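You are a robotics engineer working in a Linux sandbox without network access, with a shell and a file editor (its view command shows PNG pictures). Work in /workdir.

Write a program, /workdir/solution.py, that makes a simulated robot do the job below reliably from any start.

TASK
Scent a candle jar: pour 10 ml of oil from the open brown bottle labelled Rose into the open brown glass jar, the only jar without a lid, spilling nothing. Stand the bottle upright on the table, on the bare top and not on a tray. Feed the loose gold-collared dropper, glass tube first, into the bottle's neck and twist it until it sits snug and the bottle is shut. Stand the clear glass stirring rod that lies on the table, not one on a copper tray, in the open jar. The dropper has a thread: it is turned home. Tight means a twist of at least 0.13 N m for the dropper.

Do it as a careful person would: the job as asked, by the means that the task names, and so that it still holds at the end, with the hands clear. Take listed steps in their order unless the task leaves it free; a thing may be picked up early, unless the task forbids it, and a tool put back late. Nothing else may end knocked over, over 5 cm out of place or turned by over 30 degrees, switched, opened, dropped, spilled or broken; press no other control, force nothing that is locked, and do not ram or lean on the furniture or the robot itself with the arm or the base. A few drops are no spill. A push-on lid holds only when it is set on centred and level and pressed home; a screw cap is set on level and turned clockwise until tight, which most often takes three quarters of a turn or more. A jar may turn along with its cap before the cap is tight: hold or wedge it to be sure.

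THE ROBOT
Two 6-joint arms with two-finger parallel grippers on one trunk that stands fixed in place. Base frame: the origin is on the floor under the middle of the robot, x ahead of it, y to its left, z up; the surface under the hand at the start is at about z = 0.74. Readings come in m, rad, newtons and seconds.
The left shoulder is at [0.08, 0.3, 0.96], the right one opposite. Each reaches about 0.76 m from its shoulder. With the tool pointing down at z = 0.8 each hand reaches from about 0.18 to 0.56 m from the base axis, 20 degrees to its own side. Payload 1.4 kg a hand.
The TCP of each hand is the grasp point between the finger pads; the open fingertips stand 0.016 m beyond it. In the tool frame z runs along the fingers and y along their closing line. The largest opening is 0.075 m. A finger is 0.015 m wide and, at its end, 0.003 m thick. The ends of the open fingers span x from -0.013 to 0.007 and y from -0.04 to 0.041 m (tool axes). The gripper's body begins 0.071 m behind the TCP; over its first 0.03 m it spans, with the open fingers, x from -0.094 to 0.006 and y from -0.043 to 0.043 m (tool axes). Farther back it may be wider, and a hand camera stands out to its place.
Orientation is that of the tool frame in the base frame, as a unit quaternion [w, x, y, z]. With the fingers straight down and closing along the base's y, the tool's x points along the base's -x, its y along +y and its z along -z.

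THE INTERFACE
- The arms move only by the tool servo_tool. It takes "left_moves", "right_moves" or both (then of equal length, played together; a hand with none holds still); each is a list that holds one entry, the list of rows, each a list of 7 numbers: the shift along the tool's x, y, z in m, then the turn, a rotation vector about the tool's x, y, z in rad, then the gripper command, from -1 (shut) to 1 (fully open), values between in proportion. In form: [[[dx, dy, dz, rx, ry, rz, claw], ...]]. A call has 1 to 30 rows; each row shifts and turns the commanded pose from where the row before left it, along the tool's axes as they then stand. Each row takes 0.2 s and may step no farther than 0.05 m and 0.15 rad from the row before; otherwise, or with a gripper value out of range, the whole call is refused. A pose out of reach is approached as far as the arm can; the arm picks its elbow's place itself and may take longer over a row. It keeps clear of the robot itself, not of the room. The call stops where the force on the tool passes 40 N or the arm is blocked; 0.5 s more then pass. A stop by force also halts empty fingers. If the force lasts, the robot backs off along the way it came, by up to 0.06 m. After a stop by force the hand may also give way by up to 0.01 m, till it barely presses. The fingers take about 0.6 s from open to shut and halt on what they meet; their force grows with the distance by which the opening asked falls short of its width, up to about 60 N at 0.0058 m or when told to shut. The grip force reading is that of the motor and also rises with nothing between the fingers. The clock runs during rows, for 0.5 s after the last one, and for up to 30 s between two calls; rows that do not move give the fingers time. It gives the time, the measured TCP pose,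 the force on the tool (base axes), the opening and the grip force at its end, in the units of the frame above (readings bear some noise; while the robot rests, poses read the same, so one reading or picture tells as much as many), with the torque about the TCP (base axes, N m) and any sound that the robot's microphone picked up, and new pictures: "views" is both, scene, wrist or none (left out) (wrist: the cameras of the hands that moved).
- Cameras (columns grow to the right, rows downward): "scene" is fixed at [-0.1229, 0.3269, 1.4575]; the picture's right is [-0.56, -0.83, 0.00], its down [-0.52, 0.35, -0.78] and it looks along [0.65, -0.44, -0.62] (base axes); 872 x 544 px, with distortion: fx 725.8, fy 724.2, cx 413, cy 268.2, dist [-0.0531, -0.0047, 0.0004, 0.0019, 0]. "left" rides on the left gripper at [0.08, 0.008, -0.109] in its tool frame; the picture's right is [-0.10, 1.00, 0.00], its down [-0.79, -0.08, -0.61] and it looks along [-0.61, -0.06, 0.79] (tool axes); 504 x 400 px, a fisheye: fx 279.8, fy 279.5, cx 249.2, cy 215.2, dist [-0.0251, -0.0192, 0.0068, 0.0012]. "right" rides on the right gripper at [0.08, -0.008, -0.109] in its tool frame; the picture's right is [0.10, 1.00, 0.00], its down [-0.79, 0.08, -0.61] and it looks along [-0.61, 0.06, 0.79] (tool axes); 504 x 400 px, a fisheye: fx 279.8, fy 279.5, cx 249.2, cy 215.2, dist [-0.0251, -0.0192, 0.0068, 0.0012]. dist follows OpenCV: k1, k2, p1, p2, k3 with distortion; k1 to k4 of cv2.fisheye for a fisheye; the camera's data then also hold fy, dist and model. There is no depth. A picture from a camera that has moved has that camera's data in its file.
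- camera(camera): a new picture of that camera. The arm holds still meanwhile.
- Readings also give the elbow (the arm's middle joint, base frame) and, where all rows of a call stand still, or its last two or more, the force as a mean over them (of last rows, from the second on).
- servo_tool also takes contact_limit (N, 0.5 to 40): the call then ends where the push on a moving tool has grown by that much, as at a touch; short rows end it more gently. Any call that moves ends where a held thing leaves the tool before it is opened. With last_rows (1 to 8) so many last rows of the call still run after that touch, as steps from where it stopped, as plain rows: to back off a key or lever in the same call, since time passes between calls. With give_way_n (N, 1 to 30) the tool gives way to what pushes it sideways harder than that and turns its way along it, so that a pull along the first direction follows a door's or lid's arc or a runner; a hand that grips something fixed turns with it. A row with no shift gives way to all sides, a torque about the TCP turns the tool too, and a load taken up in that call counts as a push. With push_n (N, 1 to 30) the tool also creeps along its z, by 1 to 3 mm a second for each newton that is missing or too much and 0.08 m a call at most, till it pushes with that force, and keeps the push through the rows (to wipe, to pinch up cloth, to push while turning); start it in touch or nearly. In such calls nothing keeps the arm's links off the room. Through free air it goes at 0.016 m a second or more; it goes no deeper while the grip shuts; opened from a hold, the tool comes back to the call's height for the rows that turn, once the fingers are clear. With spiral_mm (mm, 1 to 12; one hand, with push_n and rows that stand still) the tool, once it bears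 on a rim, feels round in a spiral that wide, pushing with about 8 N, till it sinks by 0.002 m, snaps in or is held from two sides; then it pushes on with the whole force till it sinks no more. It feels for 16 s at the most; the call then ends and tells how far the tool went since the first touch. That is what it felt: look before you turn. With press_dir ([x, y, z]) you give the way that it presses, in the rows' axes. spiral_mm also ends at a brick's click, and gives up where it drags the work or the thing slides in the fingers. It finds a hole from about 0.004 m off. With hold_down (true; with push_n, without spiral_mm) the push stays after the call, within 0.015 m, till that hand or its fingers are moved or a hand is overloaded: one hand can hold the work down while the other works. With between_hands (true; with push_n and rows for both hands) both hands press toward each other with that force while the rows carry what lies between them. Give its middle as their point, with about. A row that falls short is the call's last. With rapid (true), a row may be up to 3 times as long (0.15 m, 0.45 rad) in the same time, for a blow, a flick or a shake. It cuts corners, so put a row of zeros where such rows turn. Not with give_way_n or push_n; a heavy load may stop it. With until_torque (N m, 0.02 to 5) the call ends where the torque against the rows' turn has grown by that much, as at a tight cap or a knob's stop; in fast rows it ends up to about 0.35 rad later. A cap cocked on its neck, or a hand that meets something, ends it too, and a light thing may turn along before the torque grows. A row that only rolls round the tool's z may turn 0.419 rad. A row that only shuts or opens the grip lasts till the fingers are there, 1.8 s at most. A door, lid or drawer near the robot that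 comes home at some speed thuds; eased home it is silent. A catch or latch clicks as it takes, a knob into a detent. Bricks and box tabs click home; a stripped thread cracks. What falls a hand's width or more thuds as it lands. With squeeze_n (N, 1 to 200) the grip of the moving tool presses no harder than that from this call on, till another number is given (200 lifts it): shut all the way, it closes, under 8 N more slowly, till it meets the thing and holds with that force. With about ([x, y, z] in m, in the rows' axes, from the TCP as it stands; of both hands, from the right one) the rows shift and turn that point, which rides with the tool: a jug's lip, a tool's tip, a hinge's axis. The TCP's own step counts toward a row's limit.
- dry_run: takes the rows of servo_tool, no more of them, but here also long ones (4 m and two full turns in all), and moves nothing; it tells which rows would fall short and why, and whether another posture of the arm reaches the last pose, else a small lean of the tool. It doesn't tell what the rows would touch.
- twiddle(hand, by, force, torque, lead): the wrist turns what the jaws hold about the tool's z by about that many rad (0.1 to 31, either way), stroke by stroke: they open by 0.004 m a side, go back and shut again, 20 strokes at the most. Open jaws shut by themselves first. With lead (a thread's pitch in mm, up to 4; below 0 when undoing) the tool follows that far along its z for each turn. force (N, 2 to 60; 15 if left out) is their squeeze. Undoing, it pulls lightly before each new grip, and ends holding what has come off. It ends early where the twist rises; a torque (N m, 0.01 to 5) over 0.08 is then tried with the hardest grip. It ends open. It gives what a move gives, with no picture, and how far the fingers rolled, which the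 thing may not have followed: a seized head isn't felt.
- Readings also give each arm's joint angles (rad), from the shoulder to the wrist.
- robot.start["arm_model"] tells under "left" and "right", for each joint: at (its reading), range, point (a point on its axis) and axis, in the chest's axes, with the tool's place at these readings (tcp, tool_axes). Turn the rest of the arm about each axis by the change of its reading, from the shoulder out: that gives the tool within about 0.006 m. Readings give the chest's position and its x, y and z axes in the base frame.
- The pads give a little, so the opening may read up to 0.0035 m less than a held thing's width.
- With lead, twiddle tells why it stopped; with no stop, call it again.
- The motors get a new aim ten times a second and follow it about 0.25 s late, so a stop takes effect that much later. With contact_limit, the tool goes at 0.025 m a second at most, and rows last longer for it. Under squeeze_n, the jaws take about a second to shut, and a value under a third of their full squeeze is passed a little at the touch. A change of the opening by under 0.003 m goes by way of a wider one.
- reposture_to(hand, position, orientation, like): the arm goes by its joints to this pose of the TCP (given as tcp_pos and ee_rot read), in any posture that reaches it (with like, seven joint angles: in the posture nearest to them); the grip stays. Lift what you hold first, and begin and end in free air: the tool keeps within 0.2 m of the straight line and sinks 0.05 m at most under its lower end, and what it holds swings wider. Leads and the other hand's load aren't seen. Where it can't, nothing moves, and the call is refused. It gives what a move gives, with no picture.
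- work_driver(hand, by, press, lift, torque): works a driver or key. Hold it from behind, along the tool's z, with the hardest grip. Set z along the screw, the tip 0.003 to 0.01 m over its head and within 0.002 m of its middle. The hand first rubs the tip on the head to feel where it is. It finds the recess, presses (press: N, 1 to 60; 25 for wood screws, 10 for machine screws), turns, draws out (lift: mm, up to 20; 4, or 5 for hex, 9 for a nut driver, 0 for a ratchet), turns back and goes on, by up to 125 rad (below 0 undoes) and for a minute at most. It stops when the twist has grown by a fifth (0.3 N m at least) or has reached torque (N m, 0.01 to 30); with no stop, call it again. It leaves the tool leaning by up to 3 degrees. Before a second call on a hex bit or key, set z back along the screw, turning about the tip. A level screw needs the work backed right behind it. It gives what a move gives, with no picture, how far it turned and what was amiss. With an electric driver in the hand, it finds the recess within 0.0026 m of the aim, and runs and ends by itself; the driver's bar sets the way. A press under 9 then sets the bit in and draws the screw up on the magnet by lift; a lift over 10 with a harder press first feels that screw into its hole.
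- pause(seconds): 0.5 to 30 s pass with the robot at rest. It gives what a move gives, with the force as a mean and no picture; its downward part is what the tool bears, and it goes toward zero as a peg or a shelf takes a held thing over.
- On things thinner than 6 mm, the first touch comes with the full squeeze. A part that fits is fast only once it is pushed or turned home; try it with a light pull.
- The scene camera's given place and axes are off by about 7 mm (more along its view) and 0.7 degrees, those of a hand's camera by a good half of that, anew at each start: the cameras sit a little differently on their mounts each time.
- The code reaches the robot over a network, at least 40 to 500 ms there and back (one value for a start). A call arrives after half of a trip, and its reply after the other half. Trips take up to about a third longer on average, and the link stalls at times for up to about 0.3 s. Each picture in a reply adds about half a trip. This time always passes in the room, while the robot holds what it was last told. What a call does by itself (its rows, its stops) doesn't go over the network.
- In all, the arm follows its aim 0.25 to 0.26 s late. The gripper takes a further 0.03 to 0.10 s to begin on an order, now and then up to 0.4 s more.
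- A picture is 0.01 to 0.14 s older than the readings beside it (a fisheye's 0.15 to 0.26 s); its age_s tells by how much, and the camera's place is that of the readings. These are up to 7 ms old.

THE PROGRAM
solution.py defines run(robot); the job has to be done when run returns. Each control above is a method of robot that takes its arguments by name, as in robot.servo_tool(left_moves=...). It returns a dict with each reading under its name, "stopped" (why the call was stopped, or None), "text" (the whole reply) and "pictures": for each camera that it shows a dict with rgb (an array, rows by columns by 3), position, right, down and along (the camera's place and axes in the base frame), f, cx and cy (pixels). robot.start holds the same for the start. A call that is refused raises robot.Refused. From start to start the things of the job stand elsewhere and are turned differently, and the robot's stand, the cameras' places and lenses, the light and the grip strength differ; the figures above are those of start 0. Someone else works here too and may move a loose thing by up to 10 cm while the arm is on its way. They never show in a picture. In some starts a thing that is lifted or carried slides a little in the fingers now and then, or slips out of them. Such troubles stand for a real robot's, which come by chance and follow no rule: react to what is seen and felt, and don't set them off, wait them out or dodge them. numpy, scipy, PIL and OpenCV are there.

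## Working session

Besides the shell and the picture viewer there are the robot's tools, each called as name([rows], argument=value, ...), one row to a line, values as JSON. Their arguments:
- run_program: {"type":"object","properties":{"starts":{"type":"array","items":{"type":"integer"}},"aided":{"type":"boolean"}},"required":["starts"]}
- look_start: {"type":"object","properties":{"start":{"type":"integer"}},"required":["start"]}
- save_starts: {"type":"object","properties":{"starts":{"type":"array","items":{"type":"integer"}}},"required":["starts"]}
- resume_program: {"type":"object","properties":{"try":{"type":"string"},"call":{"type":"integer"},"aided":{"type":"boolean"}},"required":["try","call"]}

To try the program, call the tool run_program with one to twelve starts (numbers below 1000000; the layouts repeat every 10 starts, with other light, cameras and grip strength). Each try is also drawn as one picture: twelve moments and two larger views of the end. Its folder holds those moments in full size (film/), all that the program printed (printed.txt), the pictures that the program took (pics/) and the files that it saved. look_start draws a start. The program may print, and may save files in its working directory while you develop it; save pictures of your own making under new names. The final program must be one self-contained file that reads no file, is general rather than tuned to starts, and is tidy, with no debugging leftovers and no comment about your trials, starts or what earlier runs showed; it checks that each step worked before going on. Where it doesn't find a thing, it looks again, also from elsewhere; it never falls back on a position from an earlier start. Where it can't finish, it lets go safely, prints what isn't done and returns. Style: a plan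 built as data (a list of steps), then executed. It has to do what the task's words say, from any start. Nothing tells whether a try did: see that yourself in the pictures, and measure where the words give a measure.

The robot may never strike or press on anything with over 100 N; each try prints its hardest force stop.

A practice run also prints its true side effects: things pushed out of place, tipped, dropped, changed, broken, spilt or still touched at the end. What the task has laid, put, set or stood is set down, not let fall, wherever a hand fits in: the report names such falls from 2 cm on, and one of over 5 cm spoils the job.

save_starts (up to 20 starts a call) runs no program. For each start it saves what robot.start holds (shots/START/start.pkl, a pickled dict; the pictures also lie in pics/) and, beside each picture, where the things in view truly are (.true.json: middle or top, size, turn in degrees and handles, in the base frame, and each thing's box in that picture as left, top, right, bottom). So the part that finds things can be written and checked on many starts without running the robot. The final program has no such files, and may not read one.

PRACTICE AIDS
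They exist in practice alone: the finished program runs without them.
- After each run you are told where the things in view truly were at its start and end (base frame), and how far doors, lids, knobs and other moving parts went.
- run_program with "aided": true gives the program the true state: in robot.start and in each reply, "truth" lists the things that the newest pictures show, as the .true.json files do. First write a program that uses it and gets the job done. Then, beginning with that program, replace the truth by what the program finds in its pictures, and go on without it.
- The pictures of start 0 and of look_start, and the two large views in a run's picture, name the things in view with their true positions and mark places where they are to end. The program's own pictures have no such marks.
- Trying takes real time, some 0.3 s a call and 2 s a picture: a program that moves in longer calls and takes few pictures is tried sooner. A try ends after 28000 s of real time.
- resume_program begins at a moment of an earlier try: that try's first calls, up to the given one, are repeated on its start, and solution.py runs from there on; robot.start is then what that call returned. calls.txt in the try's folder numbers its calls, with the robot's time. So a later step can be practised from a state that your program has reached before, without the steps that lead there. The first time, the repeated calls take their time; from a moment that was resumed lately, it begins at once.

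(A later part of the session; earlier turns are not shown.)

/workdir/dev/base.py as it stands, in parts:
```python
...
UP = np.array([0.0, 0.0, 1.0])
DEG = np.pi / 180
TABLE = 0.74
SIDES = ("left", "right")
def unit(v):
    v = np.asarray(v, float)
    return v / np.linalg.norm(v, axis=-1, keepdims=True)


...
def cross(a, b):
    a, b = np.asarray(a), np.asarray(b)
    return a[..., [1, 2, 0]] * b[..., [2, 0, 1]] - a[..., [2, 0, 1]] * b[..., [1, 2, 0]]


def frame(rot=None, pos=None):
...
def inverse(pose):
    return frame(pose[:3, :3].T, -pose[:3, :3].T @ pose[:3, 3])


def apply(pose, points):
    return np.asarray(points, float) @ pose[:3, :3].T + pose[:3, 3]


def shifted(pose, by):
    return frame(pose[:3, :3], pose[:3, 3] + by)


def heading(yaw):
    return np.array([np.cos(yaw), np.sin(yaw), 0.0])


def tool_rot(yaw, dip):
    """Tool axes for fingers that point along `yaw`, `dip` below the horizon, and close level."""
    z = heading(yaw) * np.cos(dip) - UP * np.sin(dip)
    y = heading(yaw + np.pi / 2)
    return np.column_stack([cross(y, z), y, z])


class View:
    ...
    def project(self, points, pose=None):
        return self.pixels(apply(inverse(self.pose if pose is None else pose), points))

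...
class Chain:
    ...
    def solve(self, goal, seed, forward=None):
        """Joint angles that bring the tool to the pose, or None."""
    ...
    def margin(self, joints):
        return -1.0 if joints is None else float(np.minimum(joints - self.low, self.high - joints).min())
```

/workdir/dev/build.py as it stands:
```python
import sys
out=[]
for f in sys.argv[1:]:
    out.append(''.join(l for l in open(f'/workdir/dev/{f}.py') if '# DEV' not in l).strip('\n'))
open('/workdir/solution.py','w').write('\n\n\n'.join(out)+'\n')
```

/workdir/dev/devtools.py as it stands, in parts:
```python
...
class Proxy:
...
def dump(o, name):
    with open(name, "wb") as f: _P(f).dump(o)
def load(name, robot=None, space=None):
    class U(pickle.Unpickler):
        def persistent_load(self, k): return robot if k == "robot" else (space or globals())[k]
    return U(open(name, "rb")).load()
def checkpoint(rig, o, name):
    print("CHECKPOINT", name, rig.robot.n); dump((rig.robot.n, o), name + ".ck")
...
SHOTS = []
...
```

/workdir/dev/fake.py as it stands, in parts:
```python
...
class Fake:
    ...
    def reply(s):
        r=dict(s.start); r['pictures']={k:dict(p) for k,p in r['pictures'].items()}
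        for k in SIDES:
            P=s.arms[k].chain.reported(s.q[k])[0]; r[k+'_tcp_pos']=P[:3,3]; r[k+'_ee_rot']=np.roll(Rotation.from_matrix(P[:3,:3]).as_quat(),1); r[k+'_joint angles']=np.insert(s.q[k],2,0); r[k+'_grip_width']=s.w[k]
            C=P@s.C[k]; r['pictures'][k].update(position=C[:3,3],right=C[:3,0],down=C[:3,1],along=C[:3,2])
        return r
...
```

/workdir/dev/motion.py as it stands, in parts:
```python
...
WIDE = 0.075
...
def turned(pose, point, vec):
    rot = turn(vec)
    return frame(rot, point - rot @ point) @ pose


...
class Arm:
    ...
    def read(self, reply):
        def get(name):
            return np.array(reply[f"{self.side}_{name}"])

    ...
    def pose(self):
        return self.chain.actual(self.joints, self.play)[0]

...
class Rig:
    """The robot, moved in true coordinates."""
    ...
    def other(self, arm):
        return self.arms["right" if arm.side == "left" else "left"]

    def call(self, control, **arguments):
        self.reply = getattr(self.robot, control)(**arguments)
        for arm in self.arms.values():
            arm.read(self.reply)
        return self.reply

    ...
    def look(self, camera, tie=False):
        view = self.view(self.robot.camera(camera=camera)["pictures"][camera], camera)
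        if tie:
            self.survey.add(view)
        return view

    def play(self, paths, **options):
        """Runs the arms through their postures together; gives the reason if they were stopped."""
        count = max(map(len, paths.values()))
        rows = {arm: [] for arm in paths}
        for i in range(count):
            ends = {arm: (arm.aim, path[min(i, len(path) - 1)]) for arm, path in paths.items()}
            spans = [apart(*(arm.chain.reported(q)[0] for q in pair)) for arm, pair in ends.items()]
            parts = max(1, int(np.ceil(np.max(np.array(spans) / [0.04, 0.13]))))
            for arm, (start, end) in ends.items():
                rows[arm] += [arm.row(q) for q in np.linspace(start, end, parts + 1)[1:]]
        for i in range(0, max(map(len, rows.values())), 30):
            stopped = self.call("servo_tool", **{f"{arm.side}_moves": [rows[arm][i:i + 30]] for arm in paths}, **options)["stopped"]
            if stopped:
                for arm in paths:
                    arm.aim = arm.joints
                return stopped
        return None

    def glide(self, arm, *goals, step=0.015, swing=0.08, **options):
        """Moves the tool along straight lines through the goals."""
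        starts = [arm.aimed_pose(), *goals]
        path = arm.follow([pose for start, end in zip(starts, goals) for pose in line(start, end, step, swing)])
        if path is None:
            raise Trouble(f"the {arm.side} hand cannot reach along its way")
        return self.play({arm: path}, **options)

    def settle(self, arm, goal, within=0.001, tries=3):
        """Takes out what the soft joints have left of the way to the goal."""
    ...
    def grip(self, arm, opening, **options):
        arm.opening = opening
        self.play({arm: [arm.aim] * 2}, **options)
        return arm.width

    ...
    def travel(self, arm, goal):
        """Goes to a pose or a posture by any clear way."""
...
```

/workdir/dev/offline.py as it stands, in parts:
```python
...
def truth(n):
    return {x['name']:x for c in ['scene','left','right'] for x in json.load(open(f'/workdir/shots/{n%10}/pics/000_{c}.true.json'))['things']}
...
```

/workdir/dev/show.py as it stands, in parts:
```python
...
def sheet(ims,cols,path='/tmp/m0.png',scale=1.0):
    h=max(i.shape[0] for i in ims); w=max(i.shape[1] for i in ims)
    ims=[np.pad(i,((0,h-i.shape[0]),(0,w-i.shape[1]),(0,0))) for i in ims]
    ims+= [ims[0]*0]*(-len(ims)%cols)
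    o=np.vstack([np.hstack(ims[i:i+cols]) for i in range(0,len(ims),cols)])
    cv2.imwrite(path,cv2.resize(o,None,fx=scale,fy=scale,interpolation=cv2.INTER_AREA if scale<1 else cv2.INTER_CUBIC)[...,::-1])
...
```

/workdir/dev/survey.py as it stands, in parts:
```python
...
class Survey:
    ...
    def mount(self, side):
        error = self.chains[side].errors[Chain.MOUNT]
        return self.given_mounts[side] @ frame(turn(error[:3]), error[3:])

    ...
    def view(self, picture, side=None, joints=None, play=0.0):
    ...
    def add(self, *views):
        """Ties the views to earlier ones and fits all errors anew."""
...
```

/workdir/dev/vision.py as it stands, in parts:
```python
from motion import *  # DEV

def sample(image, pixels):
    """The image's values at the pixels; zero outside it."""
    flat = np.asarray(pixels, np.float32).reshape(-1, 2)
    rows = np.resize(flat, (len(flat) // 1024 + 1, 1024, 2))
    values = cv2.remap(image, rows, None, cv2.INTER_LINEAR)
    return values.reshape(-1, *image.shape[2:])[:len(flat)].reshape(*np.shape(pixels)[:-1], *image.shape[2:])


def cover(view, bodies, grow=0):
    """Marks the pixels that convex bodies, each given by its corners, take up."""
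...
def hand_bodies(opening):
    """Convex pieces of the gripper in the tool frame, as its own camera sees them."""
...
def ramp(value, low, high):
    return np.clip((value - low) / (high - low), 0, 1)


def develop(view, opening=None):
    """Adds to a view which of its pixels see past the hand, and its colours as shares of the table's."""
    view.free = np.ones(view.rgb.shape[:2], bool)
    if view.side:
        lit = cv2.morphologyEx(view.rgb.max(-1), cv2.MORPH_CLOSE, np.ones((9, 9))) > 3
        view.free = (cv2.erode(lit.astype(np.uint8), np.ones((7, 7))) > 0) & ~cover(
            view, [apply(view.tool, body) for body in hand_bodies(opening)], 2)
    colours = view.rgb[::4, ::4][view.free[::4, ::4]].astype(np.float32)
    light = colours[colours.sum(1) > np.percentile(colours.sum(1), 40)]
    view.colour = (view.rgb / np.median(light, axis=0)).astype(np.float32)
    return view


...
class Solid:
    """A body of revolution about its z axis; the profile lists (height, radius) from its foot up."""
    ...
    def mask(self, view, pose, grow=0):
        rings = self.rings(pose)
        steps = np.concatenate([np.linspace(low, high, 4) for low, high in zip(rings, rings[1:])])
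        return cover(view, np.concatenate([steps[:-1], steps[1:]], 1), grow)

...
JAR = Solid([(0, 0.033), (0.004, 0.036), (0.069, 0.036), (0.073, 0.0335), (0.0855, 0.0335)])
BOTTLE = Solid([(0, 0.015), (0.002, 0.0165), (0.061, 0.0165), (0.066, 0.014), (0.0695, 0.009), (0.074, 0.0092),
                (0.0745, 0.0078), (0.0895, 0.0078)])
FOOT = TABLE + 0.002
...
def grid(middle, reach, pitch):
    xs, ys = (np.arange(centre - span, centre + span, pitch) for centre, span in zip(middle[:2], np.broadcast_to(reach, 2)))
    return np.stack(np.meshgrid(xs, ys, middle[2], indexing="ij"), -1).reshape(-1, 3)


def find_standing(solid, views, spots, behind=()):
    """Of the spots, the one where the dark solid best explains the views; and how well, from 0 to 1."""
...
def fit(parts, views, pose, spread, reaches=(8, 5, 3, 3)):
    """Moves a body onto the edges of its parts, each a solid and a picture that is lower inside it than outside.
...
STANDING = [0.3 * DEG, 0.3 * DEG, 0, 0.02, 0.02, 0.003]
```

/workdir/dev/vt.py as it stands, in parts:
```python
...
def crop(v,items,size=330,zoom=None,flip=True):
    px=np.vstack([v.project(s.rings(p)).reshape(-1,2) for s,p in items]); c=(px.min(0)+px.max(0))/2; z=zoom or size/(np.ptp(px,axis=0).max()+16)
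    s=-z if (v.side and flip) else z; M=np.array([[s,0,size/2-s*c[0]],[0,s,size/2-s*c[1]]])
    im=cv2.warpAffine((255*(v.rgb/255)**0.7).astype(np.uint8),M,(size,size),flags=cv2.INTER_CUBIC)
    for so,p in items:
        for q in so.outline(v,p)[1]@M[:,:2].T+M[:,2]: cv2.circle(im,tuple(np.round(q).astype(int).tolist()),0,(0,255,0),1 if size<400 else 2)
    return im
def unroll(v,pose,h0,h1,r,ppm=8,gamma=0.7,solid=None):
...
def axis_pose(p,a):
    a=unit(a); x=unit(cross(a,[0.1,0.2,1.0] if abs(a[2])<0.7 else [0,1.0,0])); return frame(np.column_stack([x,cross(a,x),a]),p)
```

View /tmp/m0.png

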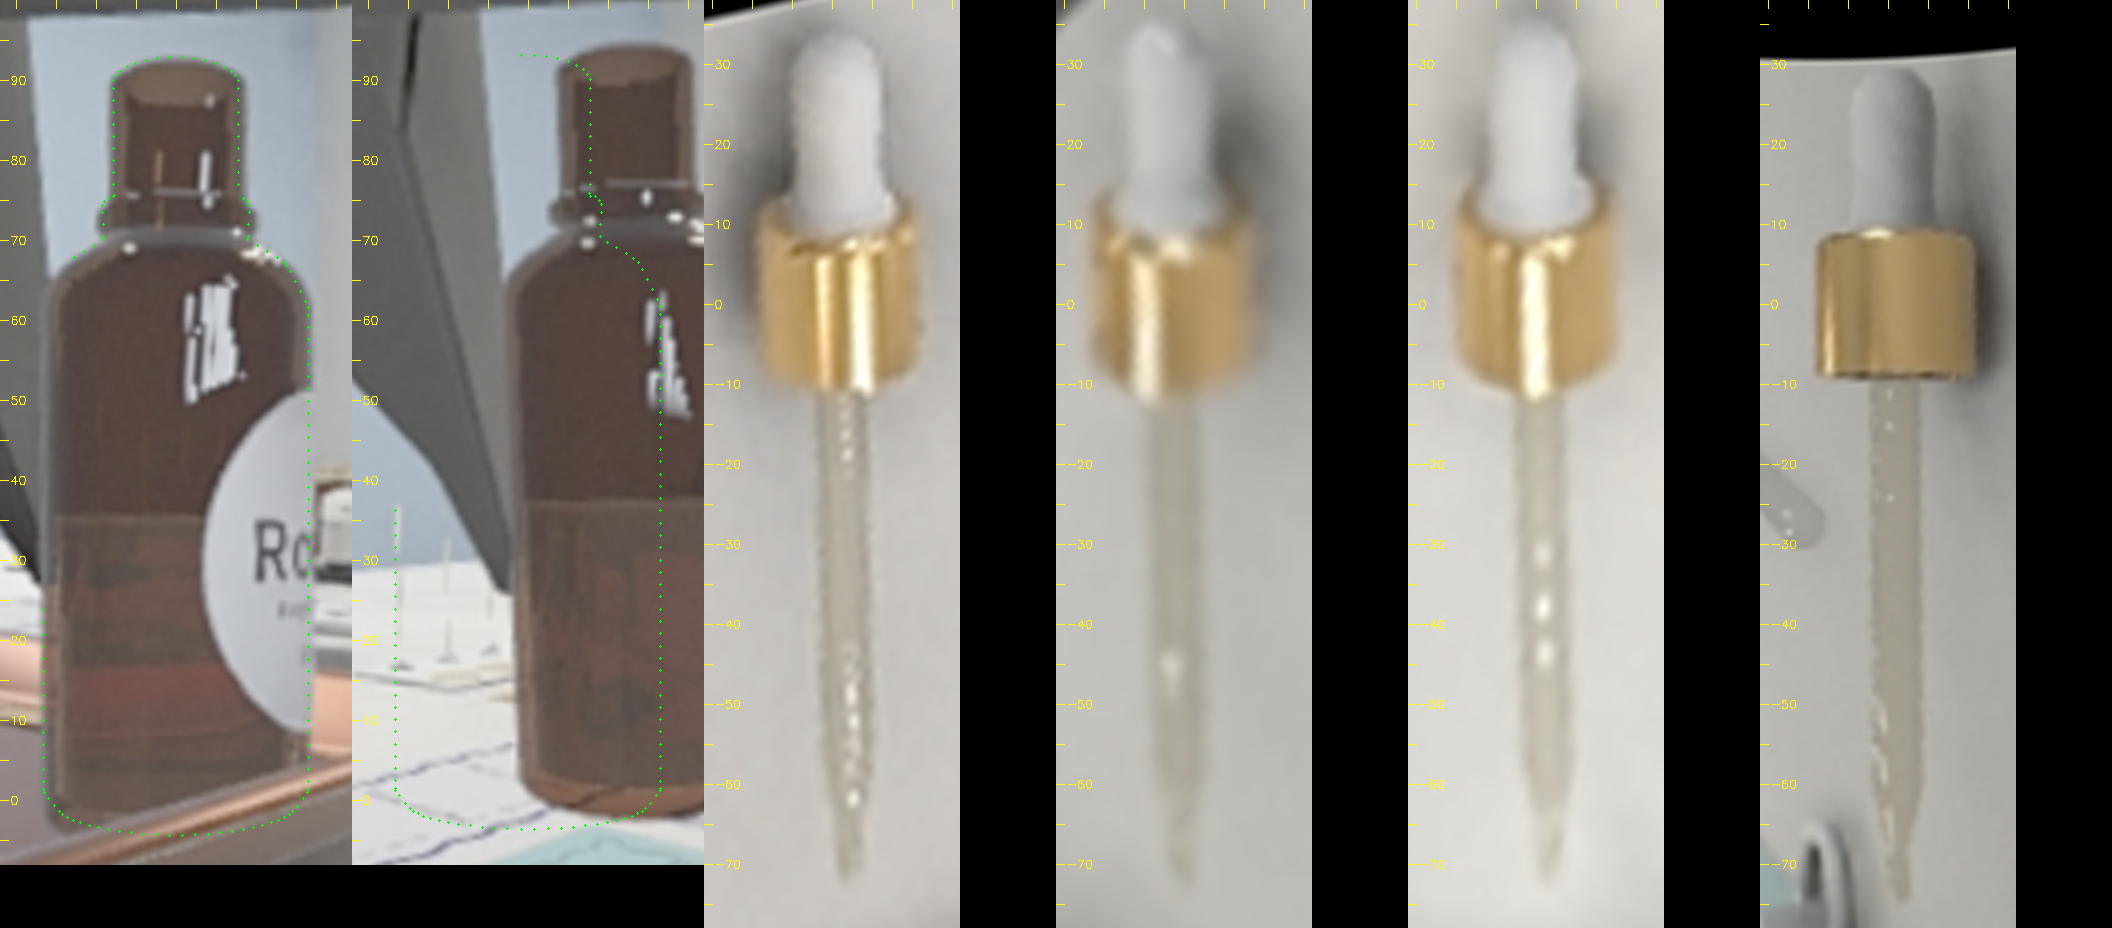

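```bash
cd /workdir/dev; export OMP_NUM_THREADS=1; python3 - <<'E'
s=open('/workdir/dev/vision.py').read()
a=s.index('BOTTLE = '); b=s.index('FOOT = ')
s=s[:a]+'''BOTTLE = Solid([(0, 0.015), (0.002, 0.0165), (0.0615, 0.0165), (0.0665, 0.0138), (0.0697, 0.009), (0.0715, 0.0097),
                (0.074, 0.0094), (0.0747, 0.0082), (0.0895, 0.0082)])
COLLAR = Solid([(-0.0093, 0.0103), (0.0085, 0.0103), (0.0093, 0.0095)])
TUBE = Solid([(-0.0735, 0.0012), (-0.06, 0.0033), (-0.014, 0.0033)])
DROPPER = Solid([*TUBE.profile, (-0.0094, 0.0033), *COLLAR.profile, (0.012, 0.0056), (0.028, 0.0056), (0.0315, 0.003)])
ROD = Solid([(-0.062, 0.002), (-0.059, 0.004), (0.059, 0.004), (0.062, 0.002)])
'''+s[b:]
a=s.index('        lit = cv2.morph'); b=s.index('    colours = ')
s=s[:a]+'''        radius = np.linalg.norm(np.dstack(np.indices(view.free.shape)[::-1]) - view.centre, axis=-1)
        view.free = (radius < 0.95 * view.focal[0]) & ~cover(view, [apply(view.tool, body) for body in hand_bodies(opening)], 2)
'''+s[b:]
open('/workdir/dev/vision.py','w').write(s)
E
python3 - <<'E'
from vt import *
ims=[]
for n in (0,1,2,3,6,8):
    V=[develop(v,0.075) for v in load(f'/tmp/006_start{n}.views')]; t=truth(n)['glass stirring rod']
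    if n==0:
        v=V[-1]; r=np.linalg.norm(np.dstack(np.indices(v.free.shape)[::-1]) - v.centre, axis=-1); print([(k,int(v.rgb[300:,:200][abs(r[300:,:200]-k)<0.5].mean())) for k in range(250,285,3)])
    for v in (V[-3],V[-2],V[-1]):
        ims.append(unroll(v,axis_pose(np.array(t['centre']),heading(t['yaw']*DEG)),-0.09,0.09,0.03,ppm=2.5,gamma=1))
sheet(ims,9)
E
```

```text
[(250, 135), (253, 143), (256, 151), (259, 156), (262, 159), (265, 159), (268, 157), (271, 149), (274, 144), (277, 141), (280, 145), (283, 148)]
```

View /tmp/m0.png

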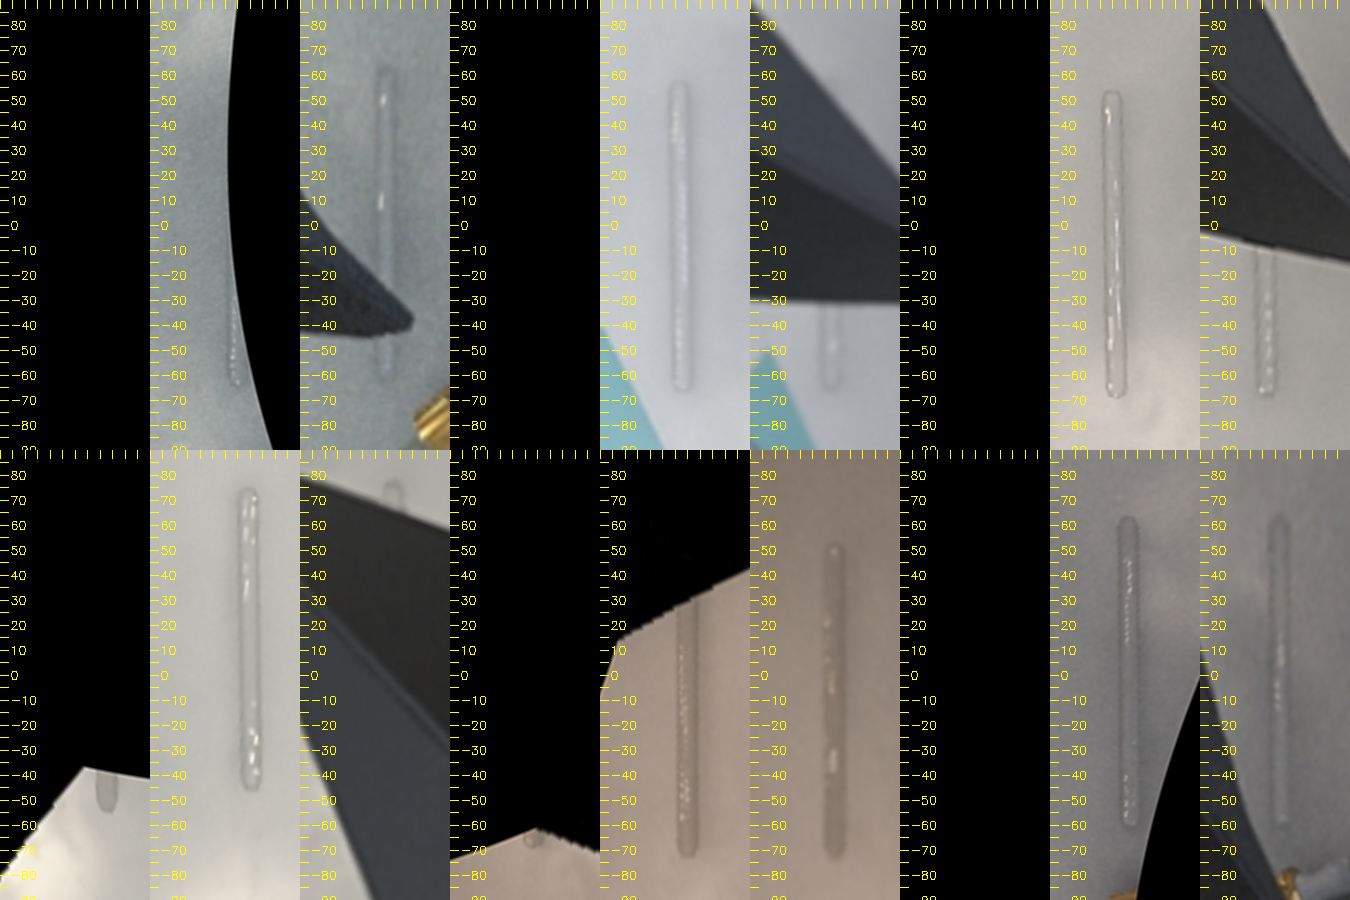

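```bash
cd /workdir/dev; export OMP_NUM_THREADS=1; sed -i 's/radius < 0.95 \* view/radius < 0.99 * view/' vision.py; cat >> vision.py <<'E'
LYING = [4 * DEG, 4 * DEG, 10 * DEG, 0.01, 0.01, 0.001]


def along(point, axis):
    """A pose at the point whose z runs along the axis."""
    x = unit(cross(UP if abs(unit(axis)[2]) < 0.9 else [0, 1, 0], axis))
    return frame(np.column_stack([x, cross(unit(axis), x), unit(axis)]), point)


def blueness(view):
    red, green, blue = view.colour.transpose(2, 0, 1)
    return blue - (red + green) / 2


def tube_edge(view):
    return view.colour[..., 2] + 2 * blueness(view)


def pooled(views, layer, points):
    """A layer's mean over the views that see each point, and how many do."""
    seen = sum(sample(np.dstack([layer(view) * view.free, view.free]).astype(np.float32), view.project(points)) for view in views)
    return seen[..., 0] / (seen[..., 1] + 1e-3), seen[..., 1]


def find_dropper(views, spots):
    """The lying dropper's likeliest pose, by its gold collar and the yellowish tube; and a score from 0 to 1."""
    patch = 0.005 * np.array([heading(angle) for angle in np.arange(0, 360, 45) * DEG])
    golden = pooled(views, gold, spots[:, None] + patch)[0].mean(1) - pooled(views, gold, spots[:, None] + 4.5 * patch)[0].mean(1)
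    ways = np.array([heading(angle) for angle in np.arange(0, 360, 2) * DEG])
    steps, best = np.arange(0.016, 0.062, 0.003)[:, None], (np.eye(4), 0.0)
    for _ in range(5):
        near = np.linalg.norm(spots - spots[golden.argmax()], axis=1) < 0.025
        strength = golden.max()
        if strength < 0.15:
            break
        centre = spots[near & (golden > 0.7 * strength)].mean(0)
        golden[near] = 0
        lines = np.array([centre + steps * ways[:, None] + side * cross(UP, ways)[:, None] for side in (0, -0.007, 0.007)])
        values, seen = pooled(views, lambda view: cv2.GaussianBlur(tube_edge(view), (0, 0), 1), lines)
        seen = seen.min(0) > 0.5
        tube = (ramp(values[1:].min(0) - values[0], 0, 0.2) * seen).sum(1) / np.maximum(seen.sum(1), 10)
        if min(1, 2 * strength) * tube.max() > best[1]:
            best = along(centre, -ways[tube.argmax()]), float(min(1, 2 * strength) * tube.max())
    return best


def find_rod(views, middle, reach, taken=()):
    """The lying rod's likeliest pose, by its two faint edges; and a score from 0 to 1."""
    size = int(2000 * reach)
    points = np.dstack([*((np.indices((size, size))[::-1] - size / 2) / 1000), np.zeros((size, size))]) + middle
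    slopes, weights = np.zeros((size, size, 2), np.float32), np.zeros((size, size, 1), np.float32)
    for view in views:
        light = cv2.GaussianBlur(view.colour.mean(-1), (0, 0), 0.6)
        plain = np.logical_and.reduce([view.free, light > 0.45] + [~solid.mask(view, pose, 3) for solid, pose in taken])
        flat = sample(np.dstack([np.log(light + 0.05), plain]).astype(np.float32), view.project(points))
        distance = np.linalg.norm(points - view.pose[:3, 3], axis=-1)
        weight = (cv2.erode(flat[..., 1], np.ones((7, 7))) * ramp(distance, 0.42, 0.22))[..., None]
        slope = np.dstack(np.gradient(cv2.GaussianBlur(flat[..., 0], (0, 0), 1))[::-1])
        slopes += weight * slope / np.maximum(np.linalg.norm(slope, axis=-1, keepdims=True), 0.012)
        weights += weight
    slopes, best = slopes / np.maximum(weights, 0.3), (np.eye(4), 0.0)
    for degrees in np.arange(0, 180, 1.5):
        warp, way = cv2.getRotationMatrix2D((size / 2, size / 2), degrees, 1), heading(degrees * DEG)
        rise = cv2.blur(cv2.warpAffine(slopes @ cross(UP, way)[:2].astype(np.float32), warp, (size, size)), (119, 1))
        score = np.minimum(np.roll(rise, -4, 0), -np.roll(rise, 4, 0))
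        _, top, _, cell = cv2.minMaxLoc(score)
        if top > best[1]:
            offset = (cv2.invertAffineTransform(warp) @ [*cell, 1] - size / 2) / 1000
            best = along(np.r_[offset, 0] + middle, way), top
    return best


def rod_edge(view):
    return 2 * cv2.morphologyEx(cv2.GaussianBlur(view.colour.mean(-1), (0, 0), 0.6), cv2.MORPH_OPEN, np.ones((5, 5)))
E
python3 - <<'E'
from vt import *
ims=[];im2=[]
for n in (0,1,2,3,5,6,8,14):
    V=[develop(v,0.075) for v in load(f'/tmp/006_start{n}.views')]; L=[v for v in V if v.side=='left'][-4:]; T=truth(n); t=time.time()
    d,sd=find_dropper(L,grid([0.4,0.05,TABLE+0.0103],[0.25,0.35],0.004)); d,ad=fit([(COLLAR,blueness),(TUBE,tube_edge)],L,d,LYING)
    r,sr=find_rod(L,[0.35,-0.05,TABLE+0.004],0.33,[(DROPPER,d)]); r2,ar=fit([(ROD,rod_edge)],L,r,LYING,(4,3,3))
    _,s2=find_rod(L,[0.35,-0.05,TABLE+0.004],0.33,[(DROPPER,d),(ROD,r2)])
    print(n,np.round([sd,ad,sr,s2,ar,time.time()-t],2),((apply(d,[0,0,-0.021])-T['dropper']['centre'])*1000).round(1),d[:3,2].round(3),((r[:3,3]-T['glass stirring rod']['centre'])*1000).round(1),((r2[:3,3]-T['glass stirring rod']['centre'])*1000).round(1),round((np.arctan2(r2[1,2],r2[0,2])/DEG-T['glass stirring rod']['yaw']+90)%180-90,1))
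    if n in(0,2,3,8): ims+=[crop(L[-1],[(COLLAR,d),(TUBE,d)])]; im2+=[crop(L[-1 if n==0 else -2],[(ROD,r2)])]
sheet(ims+im2,4)
E
```

```text
0 [0.99 0.9  0.84 0.56 0.21 2.6 ] [-5.6  4.5 -0.4] [-1.    -0.017 -0.024] [ 213.5 -272.9    0. ] [ 214.5 -273.5    0.6] -63.6
1 [1.   0.91 0.69 0.68 0.63 2.48] [-3.3  5.  -1. ] [-1.    -0.01  -0.014] [-3.8  8.1  0. ] [-0.6  6.3  0.2] 1.0
2 [1.   0.81 0.73 0.68 0.46 2.49] [ 2.   5.8 -0.4] [-1.    -0.023 -0.005] [284.6 148.    0. ] [285.4 147.7   1. ] -66.0
3 [1.   0.89 0.8  0.62 0.91 2.8 ] [ 8.7  9.6 -0.6] [-1.    -0.024 -0.002] [ 9.  10.8  0. ] [13.8  9.6 -0.1] 1.0
5 [0.9  0.92 0.28 0.24 0.28 2.73] [-10.7  -4.5  -3.3] [-0.978  0.169  0.123] [154.3 121.4   0. ] [156.7 122.3  -0.3] -74.9
6 [1.   0.87 0.68 0.61 0.68 2.43] [ 5.9  3.5 -0.3] [-1.    -0.007 -0.006] [300.3 -71.9   0. ] [301.4 -74.5  -2.9] 21.4
8 [1.   0.87 0.67 0.62 0.68 2.55] [-4.1 -0.2 -0.8] [-1.    -0.001  0.002] [-7.1  0.4  0. ] [-2.8  1.9 -1.7] 1.6
14 [0.77 0.89 0.49 0.2  0.42 2.38] [-26.3   2.4  -2.1] [-0.995  0.07   0.076] [237.9 263.9   0. ] [231.9 271.8   2.8] 27.8
```

View /tmp/m0.png

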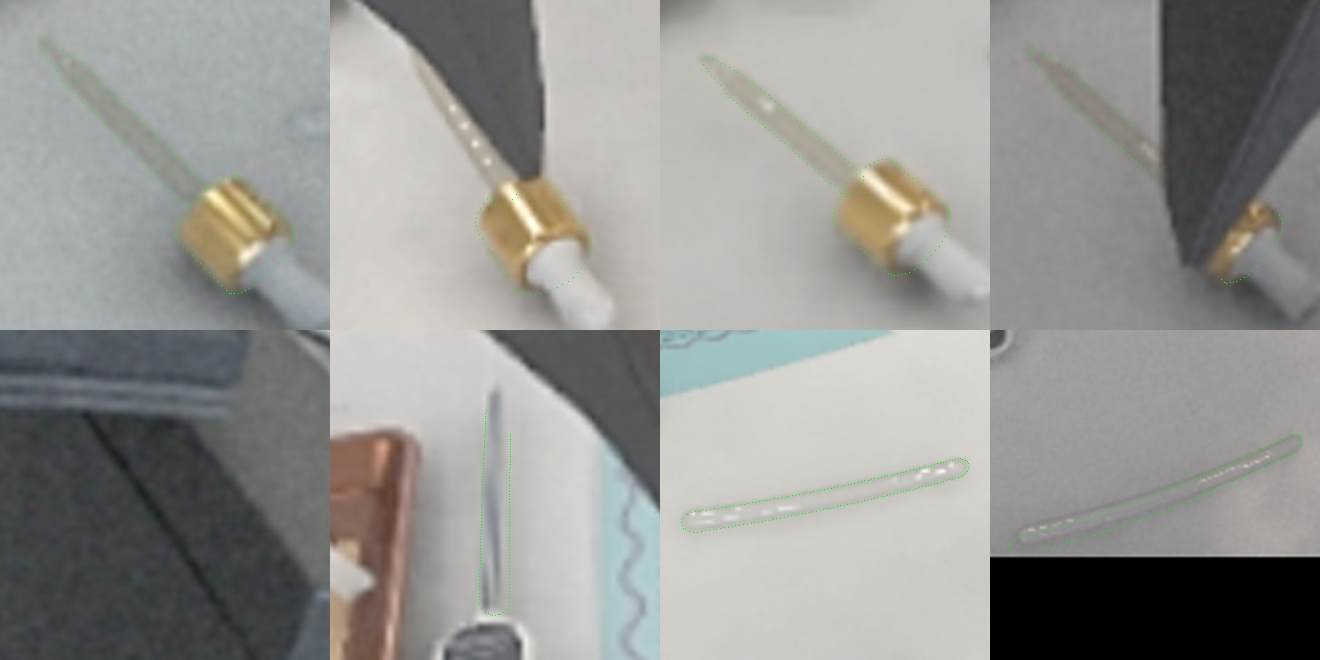

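```bash
cd /workdir/dev; export OMP_NUM_THREADS=1; python3 - <<'E'
s=open('/workdir/dev/vision.py').read()
a=s.index('def find_rod'); b=s.index('def rod_edge')
s=s[:a]+'''def find_rod(views, middle, reach, taken=()):
    """The lying rod's likeliest pose, by two faint edges with calm table beside them; and a score from 0 to 1."""
    size = int(2000 * reach)
    points = np.dstack([*((np.indices((size, size))[::-1] - size / 2) / 1000), np.zeros((size, size))]) + middle
    maps, weights = np.zeros((size, size, 3), np.float32), np.zeros((size, size, 1), np.float32)
    for view in views:
        light = cv2.GaussianBlur(view.colour.mean(-1), (0, 0), 0.6)
        free = np.logical_and.reduce([view.free] + [~solid.mask(view, pose, 3) for solid, pose in taken])
        flat = sample(np.dstack([np.log(light + 0.05), free]).astype(np.float32), view.project(points))
        distance = np.linalg.norm(points - view.pose[:3, 3], axis=-1)
        weight = (cv2.erode(flat[..., 1], np.ones((7, 7))) * ramp(distance, 0.42, 0.22))[..., None]
        light = cv2.GaussianBlur(flat[..., 0], (0, 0), 1)
        slope = np.dstack(np.gradient(light)[::-1])
        ground = cv2.morphologyEx(cv2.morphologyEx(light, cv2.MORPH_OPEN, np.ones((6, 6))), cv2.MORPH_CLOSE, np.ones((17, 17)))
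        harsh = np.maximum(ramp(ground - light, 0.17, 0.3), ramp(light, -0.5, -0.8))
        maps += weight * np.dstack([slope / np.maximum(np.linalg.norm(slope, axis=-1, keepdims=True), 0.012), harsh])
        weights += weight
    maps, best = maps / np.maximum(weights, 0.3), (np.eye(4), 0.0)
    harsh = cv2.dilate(maps[..., 2], np.ones((7, 7)))
    busy = cv2.blur(ramp(np.linalg.norm(maps[..., :2], axis=-1), 0.5, 1), (7, 7))
    for degrees in np.arange(0, 180, 1.5):
        warp, way = cv2.getRotationMatrix2D((size / 2, size / 2), degrees, 1), heading(degrees * DEG)
        layers = np.dstack([maps[..., :2] @ cross(UP, way)[:2].astype(np.float32), harsh, busy])
        rise, dark, stir = cv2.split(cv2.blur(cv2.warpAffine(layers, warp, (size, size)), (119, 1)))
        score = np.minimum(np.roll(rise, -4, 0), -np.roll(rise, 4, 0)) - dark - 0.4 * (np.roll(stir, 13, 0) + np.roll(stir, -13, 0))
        _, top, _, cell = cv2.minMaxLoc(score)
        if top > best[1]:
            offset = (cv2.invertAffineTransform(warp) @ [*cell, 1] - size / 2) / 1000
            best = along(np.r_[offset, 0] + middle, way), top
    return best


'''+s[b:]
open('/workdir/dev/vision.py','w').write(s)
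E
python3 - <<'E'
from vt import *
for n in (0,1,2,3,6,8):
    V=[develop(v,0.075) for v in load(f'/tmp/006_start{n}.views')]; L=[v for v in V if v.side=='left'][-4:]; T=truth(n); t=time.time()
    d,sd=find_dropper(L,grid([0.4,0.05,TABLE+0.0103],[0.25,0.35],0.004)); d,ad=fit([(COLLAR,blueness),(TUBE,tube_edge)],L,d,LYING)
    r,sr=find_rod(L,[0.35,-0.05,TABLE+0.004],0.33,[(DROPPER,d)]); r2,ar=fit([(ROD,rod_edge)],L,r,LYING,(4,3,3))
    r3,s2=find_rod(L,[0.35,-0.05,TABLE+0.004],0.33,[(DROPPER,d),(ROD,r2)])
    print(n,np.round([sr,s2,ar,time.time()-t],2),((r2[:3,3]-T['glass stirring rod']['centre'])*1000).round(1),r3[:2,3])
E
```

```text
0 [0.36 0.29 0.71 4.87] [-3.6  5.3 -0.2] [0.6659 0.2291]
1 [0.51 0.41 0.61 4.01] [-0.7  6.4  0.3] [0.509 0.077]
2 [0.5  0.36 0.39 4.86] [ 5.   4.5 -0.4] [0.679 0.083]
3 [0.56 0.24 0.91 4.02] [13.8  9.6 -0.1] [ 0.648 -0.102]
6 [0.37 0.26 0.98 4.31] [ 9.8  2.7 -0.7] [ 0.5077 -0.0241]
8 [0.44 0.28 0.59 4.12] [ -5.2 -15.8  -0.9] [0.6637 0.1928]
```

```bash
cd /workdir; grep -h -E "note|stopped" runs/00[2-5]*/printed.txt | cut -c1-330 | sed 's/note [0-9]*//' | sort | uniq -c | sort -rn | head -8; python3 -c "
import pickle; s=pickle.load(open('shots/0/start.pkl','rb')); print(list(s.keys())); print(list(s['pictures']['left'].keys()))"
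```

```text
      1 {'stopped': None, 'text': 'left hand would fall short: row 1 (row 1: joint 4 at its end (1 is at the shoulder); short by 0.344 m and 0.0 rad; no clear posture reaches the last pose from here)', 'left hand would fall short': 'row 1 (row 1: joint 4 at its end (1 is at the shoulder); short by 0.344 m and 0.0 rad; no clear posture r
      1 dict_keys(['stopped', 'text', 'time_s', 'left_tcp_pos', 'left_ee_rot', 'left_contact_force', 'left_wrist_torque', 'left_grip_width', 'left_gripper_force', 'left_joint angles', 'left_elbow', 'right_tcp_pos', 'right_ee_rot', 'right_contact_force', 'right_wrist_torque', 'right_grip_width', 'right_gripper_force', 'right_joint angles
      1 dict_keys(['stopped', 'text', 'taken', 'truth', 'pictures']) taken
['stopped', 'text', 'time_s', 'left_tcp_pos', 'left_ee_rot', 'left_contact_force', 'left_wrist_torque', 'left_grip_width', 'left_gripper_force', 'left_joint angles', 'left_elbow', 'right_tcp_pos', 'right_ee_rot', 'right_contact_force', 'right_wrist_torque', 'right_grip_width', 'right_gripper_force', 'right_joint angles', 'right_elbow', 'chest position', 'chest axes', 'pictures', 'arm_model']
['position', 'right', 'down', 'along', 'f', 'cx', 'cy', 'fy', 'dist', 'model', 'age_s', 'rgb']
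```

```bash
cd /workdir/dev; export OMP_NUM_THREADS=1; python3 - <<'E'
s=open('motion.py').read()
s=s.replace('''            if stopped:
                for arm in paths:
''','''            if not stopped and any(np.max(abs(arm.aim - arm.joints)) > 0.15 for arm in paths) and i + 30 >= len(rows[arm]):
                stopped = "fell short"
            if stopped:
                for arm in paths:
''')
open('motion.py','w').write(s)
E
cat > job.py <<'E'
from vision import *  # DEV

FINGERTIPS = np.array([[0.005, -0.0398, 0.016], [0.005, 0.0398, 0.016]])
SURVEY_PLACES = [(0.46, 0.33, 0.92, 0, 80), (0.50, 0.36, 0.92, 45, 75), (0.47, 0.33, 0.91, 5, 50),
                 (0.50, 0.32, 0.92, -45, 80), (0.50, 0.26, 0.93, -95, 80), (0.47, 0.17, 0.93, -70, 52)]
LOOKOUTS = [(0.48, -0.04, 0.92, -40, 56), (0.38, 0.0, 0.91, -10, 66), (0.33, 0.12, 0.89, -20, 85)]
PARK = (0.30, 0.42, 0.93, 25, 80)


def fingertip(grey, near):
    """The pixel where a dark finger ends."""
    half, zoom = 28, 4
    x, y = np.round(near).astype(int) - half
    patch = cv2.GaussianBlur(grey, (0, 0), 0.6)[y:y + 2 * half, x:x + 2 * half]
    patch = cv2.resize(patch, None, fx=zoom, fy=zoom, interpolation=cv2.INTER_CUBIC)
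    dark = (patch < (np.percentile(patch, 3) + np.median(patch)) / 2).astype(np.uint8)
    _, labels, stats, _ = cv2.connectedComponentsWithStats(dark)
    rows, columns = np.nonzero(labels == 1 + stats[1:, cv2.CC_STAT_AREA].argmax())
    return (np.array([columns[rows < rows.min() + 3 * zoom].mean(), rows.min()]) + 0.5) / zoom - 0.5 + [x, y]


def posture(arm, place):
    """The joint angles for a place (x, y, z, yaw, dip) of the left hand, mirrored for the right."""
    x, y, z, yaw, dip = place
    pose = frame(tool_rot(arm.sign * yaw * DEG, dip * DEG), [x, arm.sign * y, z])
    return arm.chain.solve(pose, arm.chain.rest, arm.chain.reported)


class Job:
    def __init__(self, robot):
        self.rig = Rig(robot)
        self.left, self.right = self.rig.arms.values()
        self.poses = {}

    def see(self, arm):
        return develop(self.rig.look(arm.side), arm.width)

    def park(self, arm):
        self.rig.travel(arm, posture(arm, PARK))

    def survey(self):
        rig, survey = self.rig, self.rig.survey
        survey.add(*[rig.view(rig.reply["pictures"][camera], camera) for camera in ("scene", *SIDES)])
        for place in SURVEY_PLACES:
            rig.play({arm: [posture(arm, place)] * 2 for arm in rig.arms.values()}, views="wrist")
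            survey.add(*[rig.view(rig.reply["pictures"][side], side) for side in SIDES])
        for side in SIDES:
            views = [view for view in survey.views if view.side == side]
            grey = np.percentile([view.rgb.mean(-1) for view in views], 70, axis=0).astype(np.float32)
            tips = [fingertip(grey, near) for near in views[0].project(FINGERTIPS, survey.mount(side))]
            survey.tips[side] = views[0], FINGERTIPS, np.array(tips)
        for arm in (self.right, self.left):
            self.park(rig.other(arm))
            for place in LOOKOUTS:
                rig.travel(arm, posture(arm, place))
                rig.look(arm.side, tie=True)
        for view in survey.views:
            develop(view, WIDE)
E
cat > e4.py <<'E'
def snap(J, arm, tag, **extra):
    v = J.see(arm); SHOTS.append((tag, v, dict(J.rig.robot.truth), extra)); return v
def locate(J, side):
    V = [v for v in J.rig.survey.views if v.side == side][-6:]
    sp = grid([0.48, 0.08, FOOT], [0.24, 0.3], 0.006)
    j = fit([(JAR, dark_edge)], V, find_standing(JAR, V, sp)[0], STANDING)[0]
    b = fit([(BOTTLE, dark_edge)], V, find_standing(BOTTLE, V, sp, [(JAR, j)])[0], STANDING)[0]
    J.rig.posts = {"jar": (*j[:2, 3], 0.036, 0.828), "bottle": (*b[:2, 3], 0.0165, 0.832)}
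    return j, b
HELD = [3 * DEG, 3 * DEG, 3 * DEG, 0.004, 0.004, 0.004]
def take_bottle(J, b, yaw=-60):
    rig, L = J.rig, J.left
    G = frame(tool_rot(yaw * DEG, 35 * DEG), b[:3, 3] + 0.04 * UP)
    L.opening = 0.065
    rig.travel(L, shifted(G, -0.05 * heading(yaw * DEG) + 0.02 * UP)); v = snap(J, L, "pre")
    b2, s = fit([(BOTTLE, dark_edge)], [v], b, STANDING); print("pre", (b2 - b)[:3, 3], s)
    G[:2, 3] = b2[:2, 3]
    rig.glide(L, G); rig.settle(L, G); v = snap(J, L, "at")
    b3, s = fit([(BOTTLE, dark_edge)], [v], b2, STANDING); H = inverse(v.tool) @ b3; print("at", (b3 - b2)[:3, 3], s, apply(H, 0.04 * UP))
    H[1, 3] = 0; print(rig.grip(L, 0))
    rig.glide(L, shifted(G, 0.11 * UP)); del rig.posts["bottle"]
    return G, held(J, H, "up")
def held(J, H, tag, **extra):
    v = snap(J, J.left, tag, **extra); b, s = fit([(BOTTLE, dark_edge)], [v], v.tool @ H, HELD); H = inverse(v.tool) @ b
    SHOTS[-1][3]["b"] = b
    print(tag, "%.2f" % s, apply(H, 0.04 * UP) * 1000, H[:3, 2], "tilt %.1f" % (np.arccos(b[2, 2]) / DEG), J.rig.robot.truth["dropper bottle"].get("tilt"), file=LOG)
    return H
def run(robot):
  global LOG
  LOG = open("log.txt", "w")
  try:
    J = Job(Proxy(robot)); rig, L = J.rig, J.left
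    J.survey(); checkpoint(rig, J, "cal")
    j, b = locate(J, "left"); G, H = take_bottle(J, b)
    way = heading(-100 * DEG); ax = cross(UP, way); lip = j[:3, 3] + 0.11 * UP - 0.008 * way
    B0 = frame(None, lip - 0.0895 * UP - 0.007 * way)
    pose = lambda t: shifted(turned(B0, lip, ax * t * DEG), UP * 0.09 * max(0, np.cos(t * DEG)) ** 1.5) @ inverse(H)
    rig.glide(L, pose(0)); checkpoint(rig, (J, H, G, j), "tilt")
    def levels(k):
        for t in (40, 20, 0):
            rig.glide(L, pose(t + 10), pose(t)); held(J, H, f"l{k}_{t}")
    rig.glide(L, *[pose(t) for t in range(10, 51, 10)]); levels(0)
    for top in (72, 76, 80, 84, 88, 92):
        rig.glide(L, *[pose(t) for t in range(10, 61, 10)]); rig.glide(L, *[pose(t) for t in range(62, top + 1, 2)], swing=0.02)
        rig.call("pause", seconds=4); held(J, H, f"t{top}"); print(L.aim - L.joints, file=LOG)
        rig.glide(L, *[pose(t) for t in range(top - 4, 55, -4)]); levels(top)
    rig.glide(L, shifted(G, 0.11 * UP)); rig.glide(L, G); rig.grip(L, 0.06); rig.glide(L, shifted(G, -0.05 * G[:3, 2]))
  finally:
    for s in SHOTS: del s[1].colour
    dump(SHOTS, "shots.pkl"); LOG.close()
E
python3 build.py base survey motion vision job devtools e4; sed -i 's/^from motion import \*  # DEV/from job import *  # DEV/' devtools.py; python3 -c "
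from devtools import *
st=pickle.load(open('/workdir/shots/0/start.pkl','rb'))
for s in SIDES:
  a=Arm(s,st); print([round(a.chain.margin(posture(a,p)),2) for p in SURVEY_PLACES+LOOKOUTS+[PARK]])"
```

```text
[0.48, 0.45, 0.99, 0.32, 0.16, 0.77, 0.87, 0.73, 0.6, 0.58]
[0.48, 0.45, 0.99, 0.32, 0.16, 0.77, 0.87, 0.73, 0.6, 0.58]
```

run_program(starts=[0], aided=true)

```text
start 0: the program ran to its end; ended at 217 s after 108 calls; force stops 0; side effects: none; picture: runs/007_start0/film.png
truly, at the start (base frame, m): dropper bottle middle [0.465, 0.13, 0.787], turned -90.0 degrees; candle jar middle [0.548, 0.095, 0.785], turned -50.0 degrees; white table top [0.53, 0.0, 0.74], turned -90.0 degrees; glass stirring rod middle [0.32, -0.029, 0.744], turned -119.0 degrees; scent wheel chart middle [0.468, 0.358, 0.74], its own corners [[0.531, 0.421, 0.74], [0.405, 0.421, 0.74], [0.405, 0.295, 0.74], [0.531, 0.295, 0.74]], 100% lying open; scent wheel chart middle [0.475, -0.367, 0.74], its own corners [[0.413, -0.303, 0.74], [0.411, -0.429, 0.741], [0.537, -0.431, 0.74], [0.539, -0.305, 0.74]], 100% lying open; fragrance sheet middle [0.539, -0.231, 0.74], its own corners [[0.645, -0.287, 0.74], [0.644, -0.173, 0.74], [0.432, -0.175, 0.74], [0.433, -0.289, 0.74]], 100% lying open; pen middle [0.545, -0.448, 0.744], turned -4.0 degrees; fragrance sheet middle [0.51, 0.489, 0.74], its own corners [[0.617, 0.434, 0.74], [0.615, 0.548, 0.74], [0.403, 0.545, 0.74], [0.405, 0.431, 0.741]], 100% lying open; pen middle [0.553, -0.484, 0.744], turned 1.0 degrees; dropper middle [0.354, 0.06, 0.751], turned -90.0 degrees; copper tray middle [0.533, 0.095, 0.747], turned -89.0 degrees; instruction card middle [0.54, -0.09, 0.74], turned -91.0 degrees;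 pen middle [0.561, -0.52, 0.744], turned 6.0 degrees; wooden wick holder middle [0.529, 0.051, 0.743], turned 1.0 degrees; round-headed scent strip middle [0.595, 0.078, 0.751], turned 43.0 degrees
truly, at the end (base frame, m): dropper bottle middle [0.466, 0.132, 0.787], turned -91.0 degrees; candle jar middle [0.548, 0.092, 0.785], turned -48.0 degrees; white table top [0.53, 0.0, 0.74], turned -90.0 degrees; glass stirring rod middle [0.32, -0.029, 0.744], turned -119.0 degrees; copper tray middle [0.533, 0.095, 0.747], turned -89.0 degrees; wooden wick holder middle [0.529, 0.051, 0.743], turned 1.0 degrees; unit button middle [0.447, 0.006, 0.758], slid to -0.0 (shut 0.0, open 0.001); dropper middle [0.354, 0.06, 0.751], turned -90.0 degrees; power button middle [0.437, 0.001, 0.758], slid to -0.0 (shut 0.0, open 0.001); hold button middle [0.447, -0.004, 0.758], slid to -0.0 (shut 0.0, open 0.001); probe thermometer middle [0.532, 0.004, 0.749], turned 2.0 degrees; round-headed scent strip middle [0.594, 0.078, 0.751], turned 43.0 degrees; round-headed scent strip middle [0.595, 0.079, 0.75], turned 46.0 degrees; round-headed scent strip middle [0.595, 0.075, 0.75], turned 41.0 degrees; scent wheel chart middle [0.468, 0.358, 0.74], its own corners [[0.531, 0.421, 0.74], [0.405, 0.421, 0.74], [0.405, 0.295, 0.74], [0.531, 0.295, 0.74]], 100% lying open; scent wheel chart middle [0.475, -0.367, 0.74], its own corners [[0.413, -0.303, 0.74], [0.411, -0.429, 0.741], [0.537, -0.431, 0.74], [0.539, -0.305, 0.74]], 100% lying open
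truly, parts that move: ink pad's lid turns from 0 (shut) to 180 (open) degrees: 180 at the start, 180 to 180 on the way, 180 at the end; power button slides from 0 (shut) to 1 (open) mm: -0 at the start, -0 to -0 on the way, -0 at the end; unit button slides from 0 (shut) to 1 (open) mm: -0 at the start, -0 to -0 on the way, -0 at the end; hold button slides from 0 (shut) to 1 (open) mm: -0 at the start, -0 to -0 on the way, -0 at the end; kitchen scale tare button slides from 0 (shut) to 2 (open) mm: -0 at the start, -0 to -0 on the way, -0 at the end
CHECKPOINT cal 20
pre [ 0.0049 -0.01    0.0007] 0.7102272727272727
at [-0.0018 -0.0005  0.0016] 0.5517241379310345 [-0.0021 -0.0013 -0.0026]
0.0299
CHECKPOINT tilt 30
```

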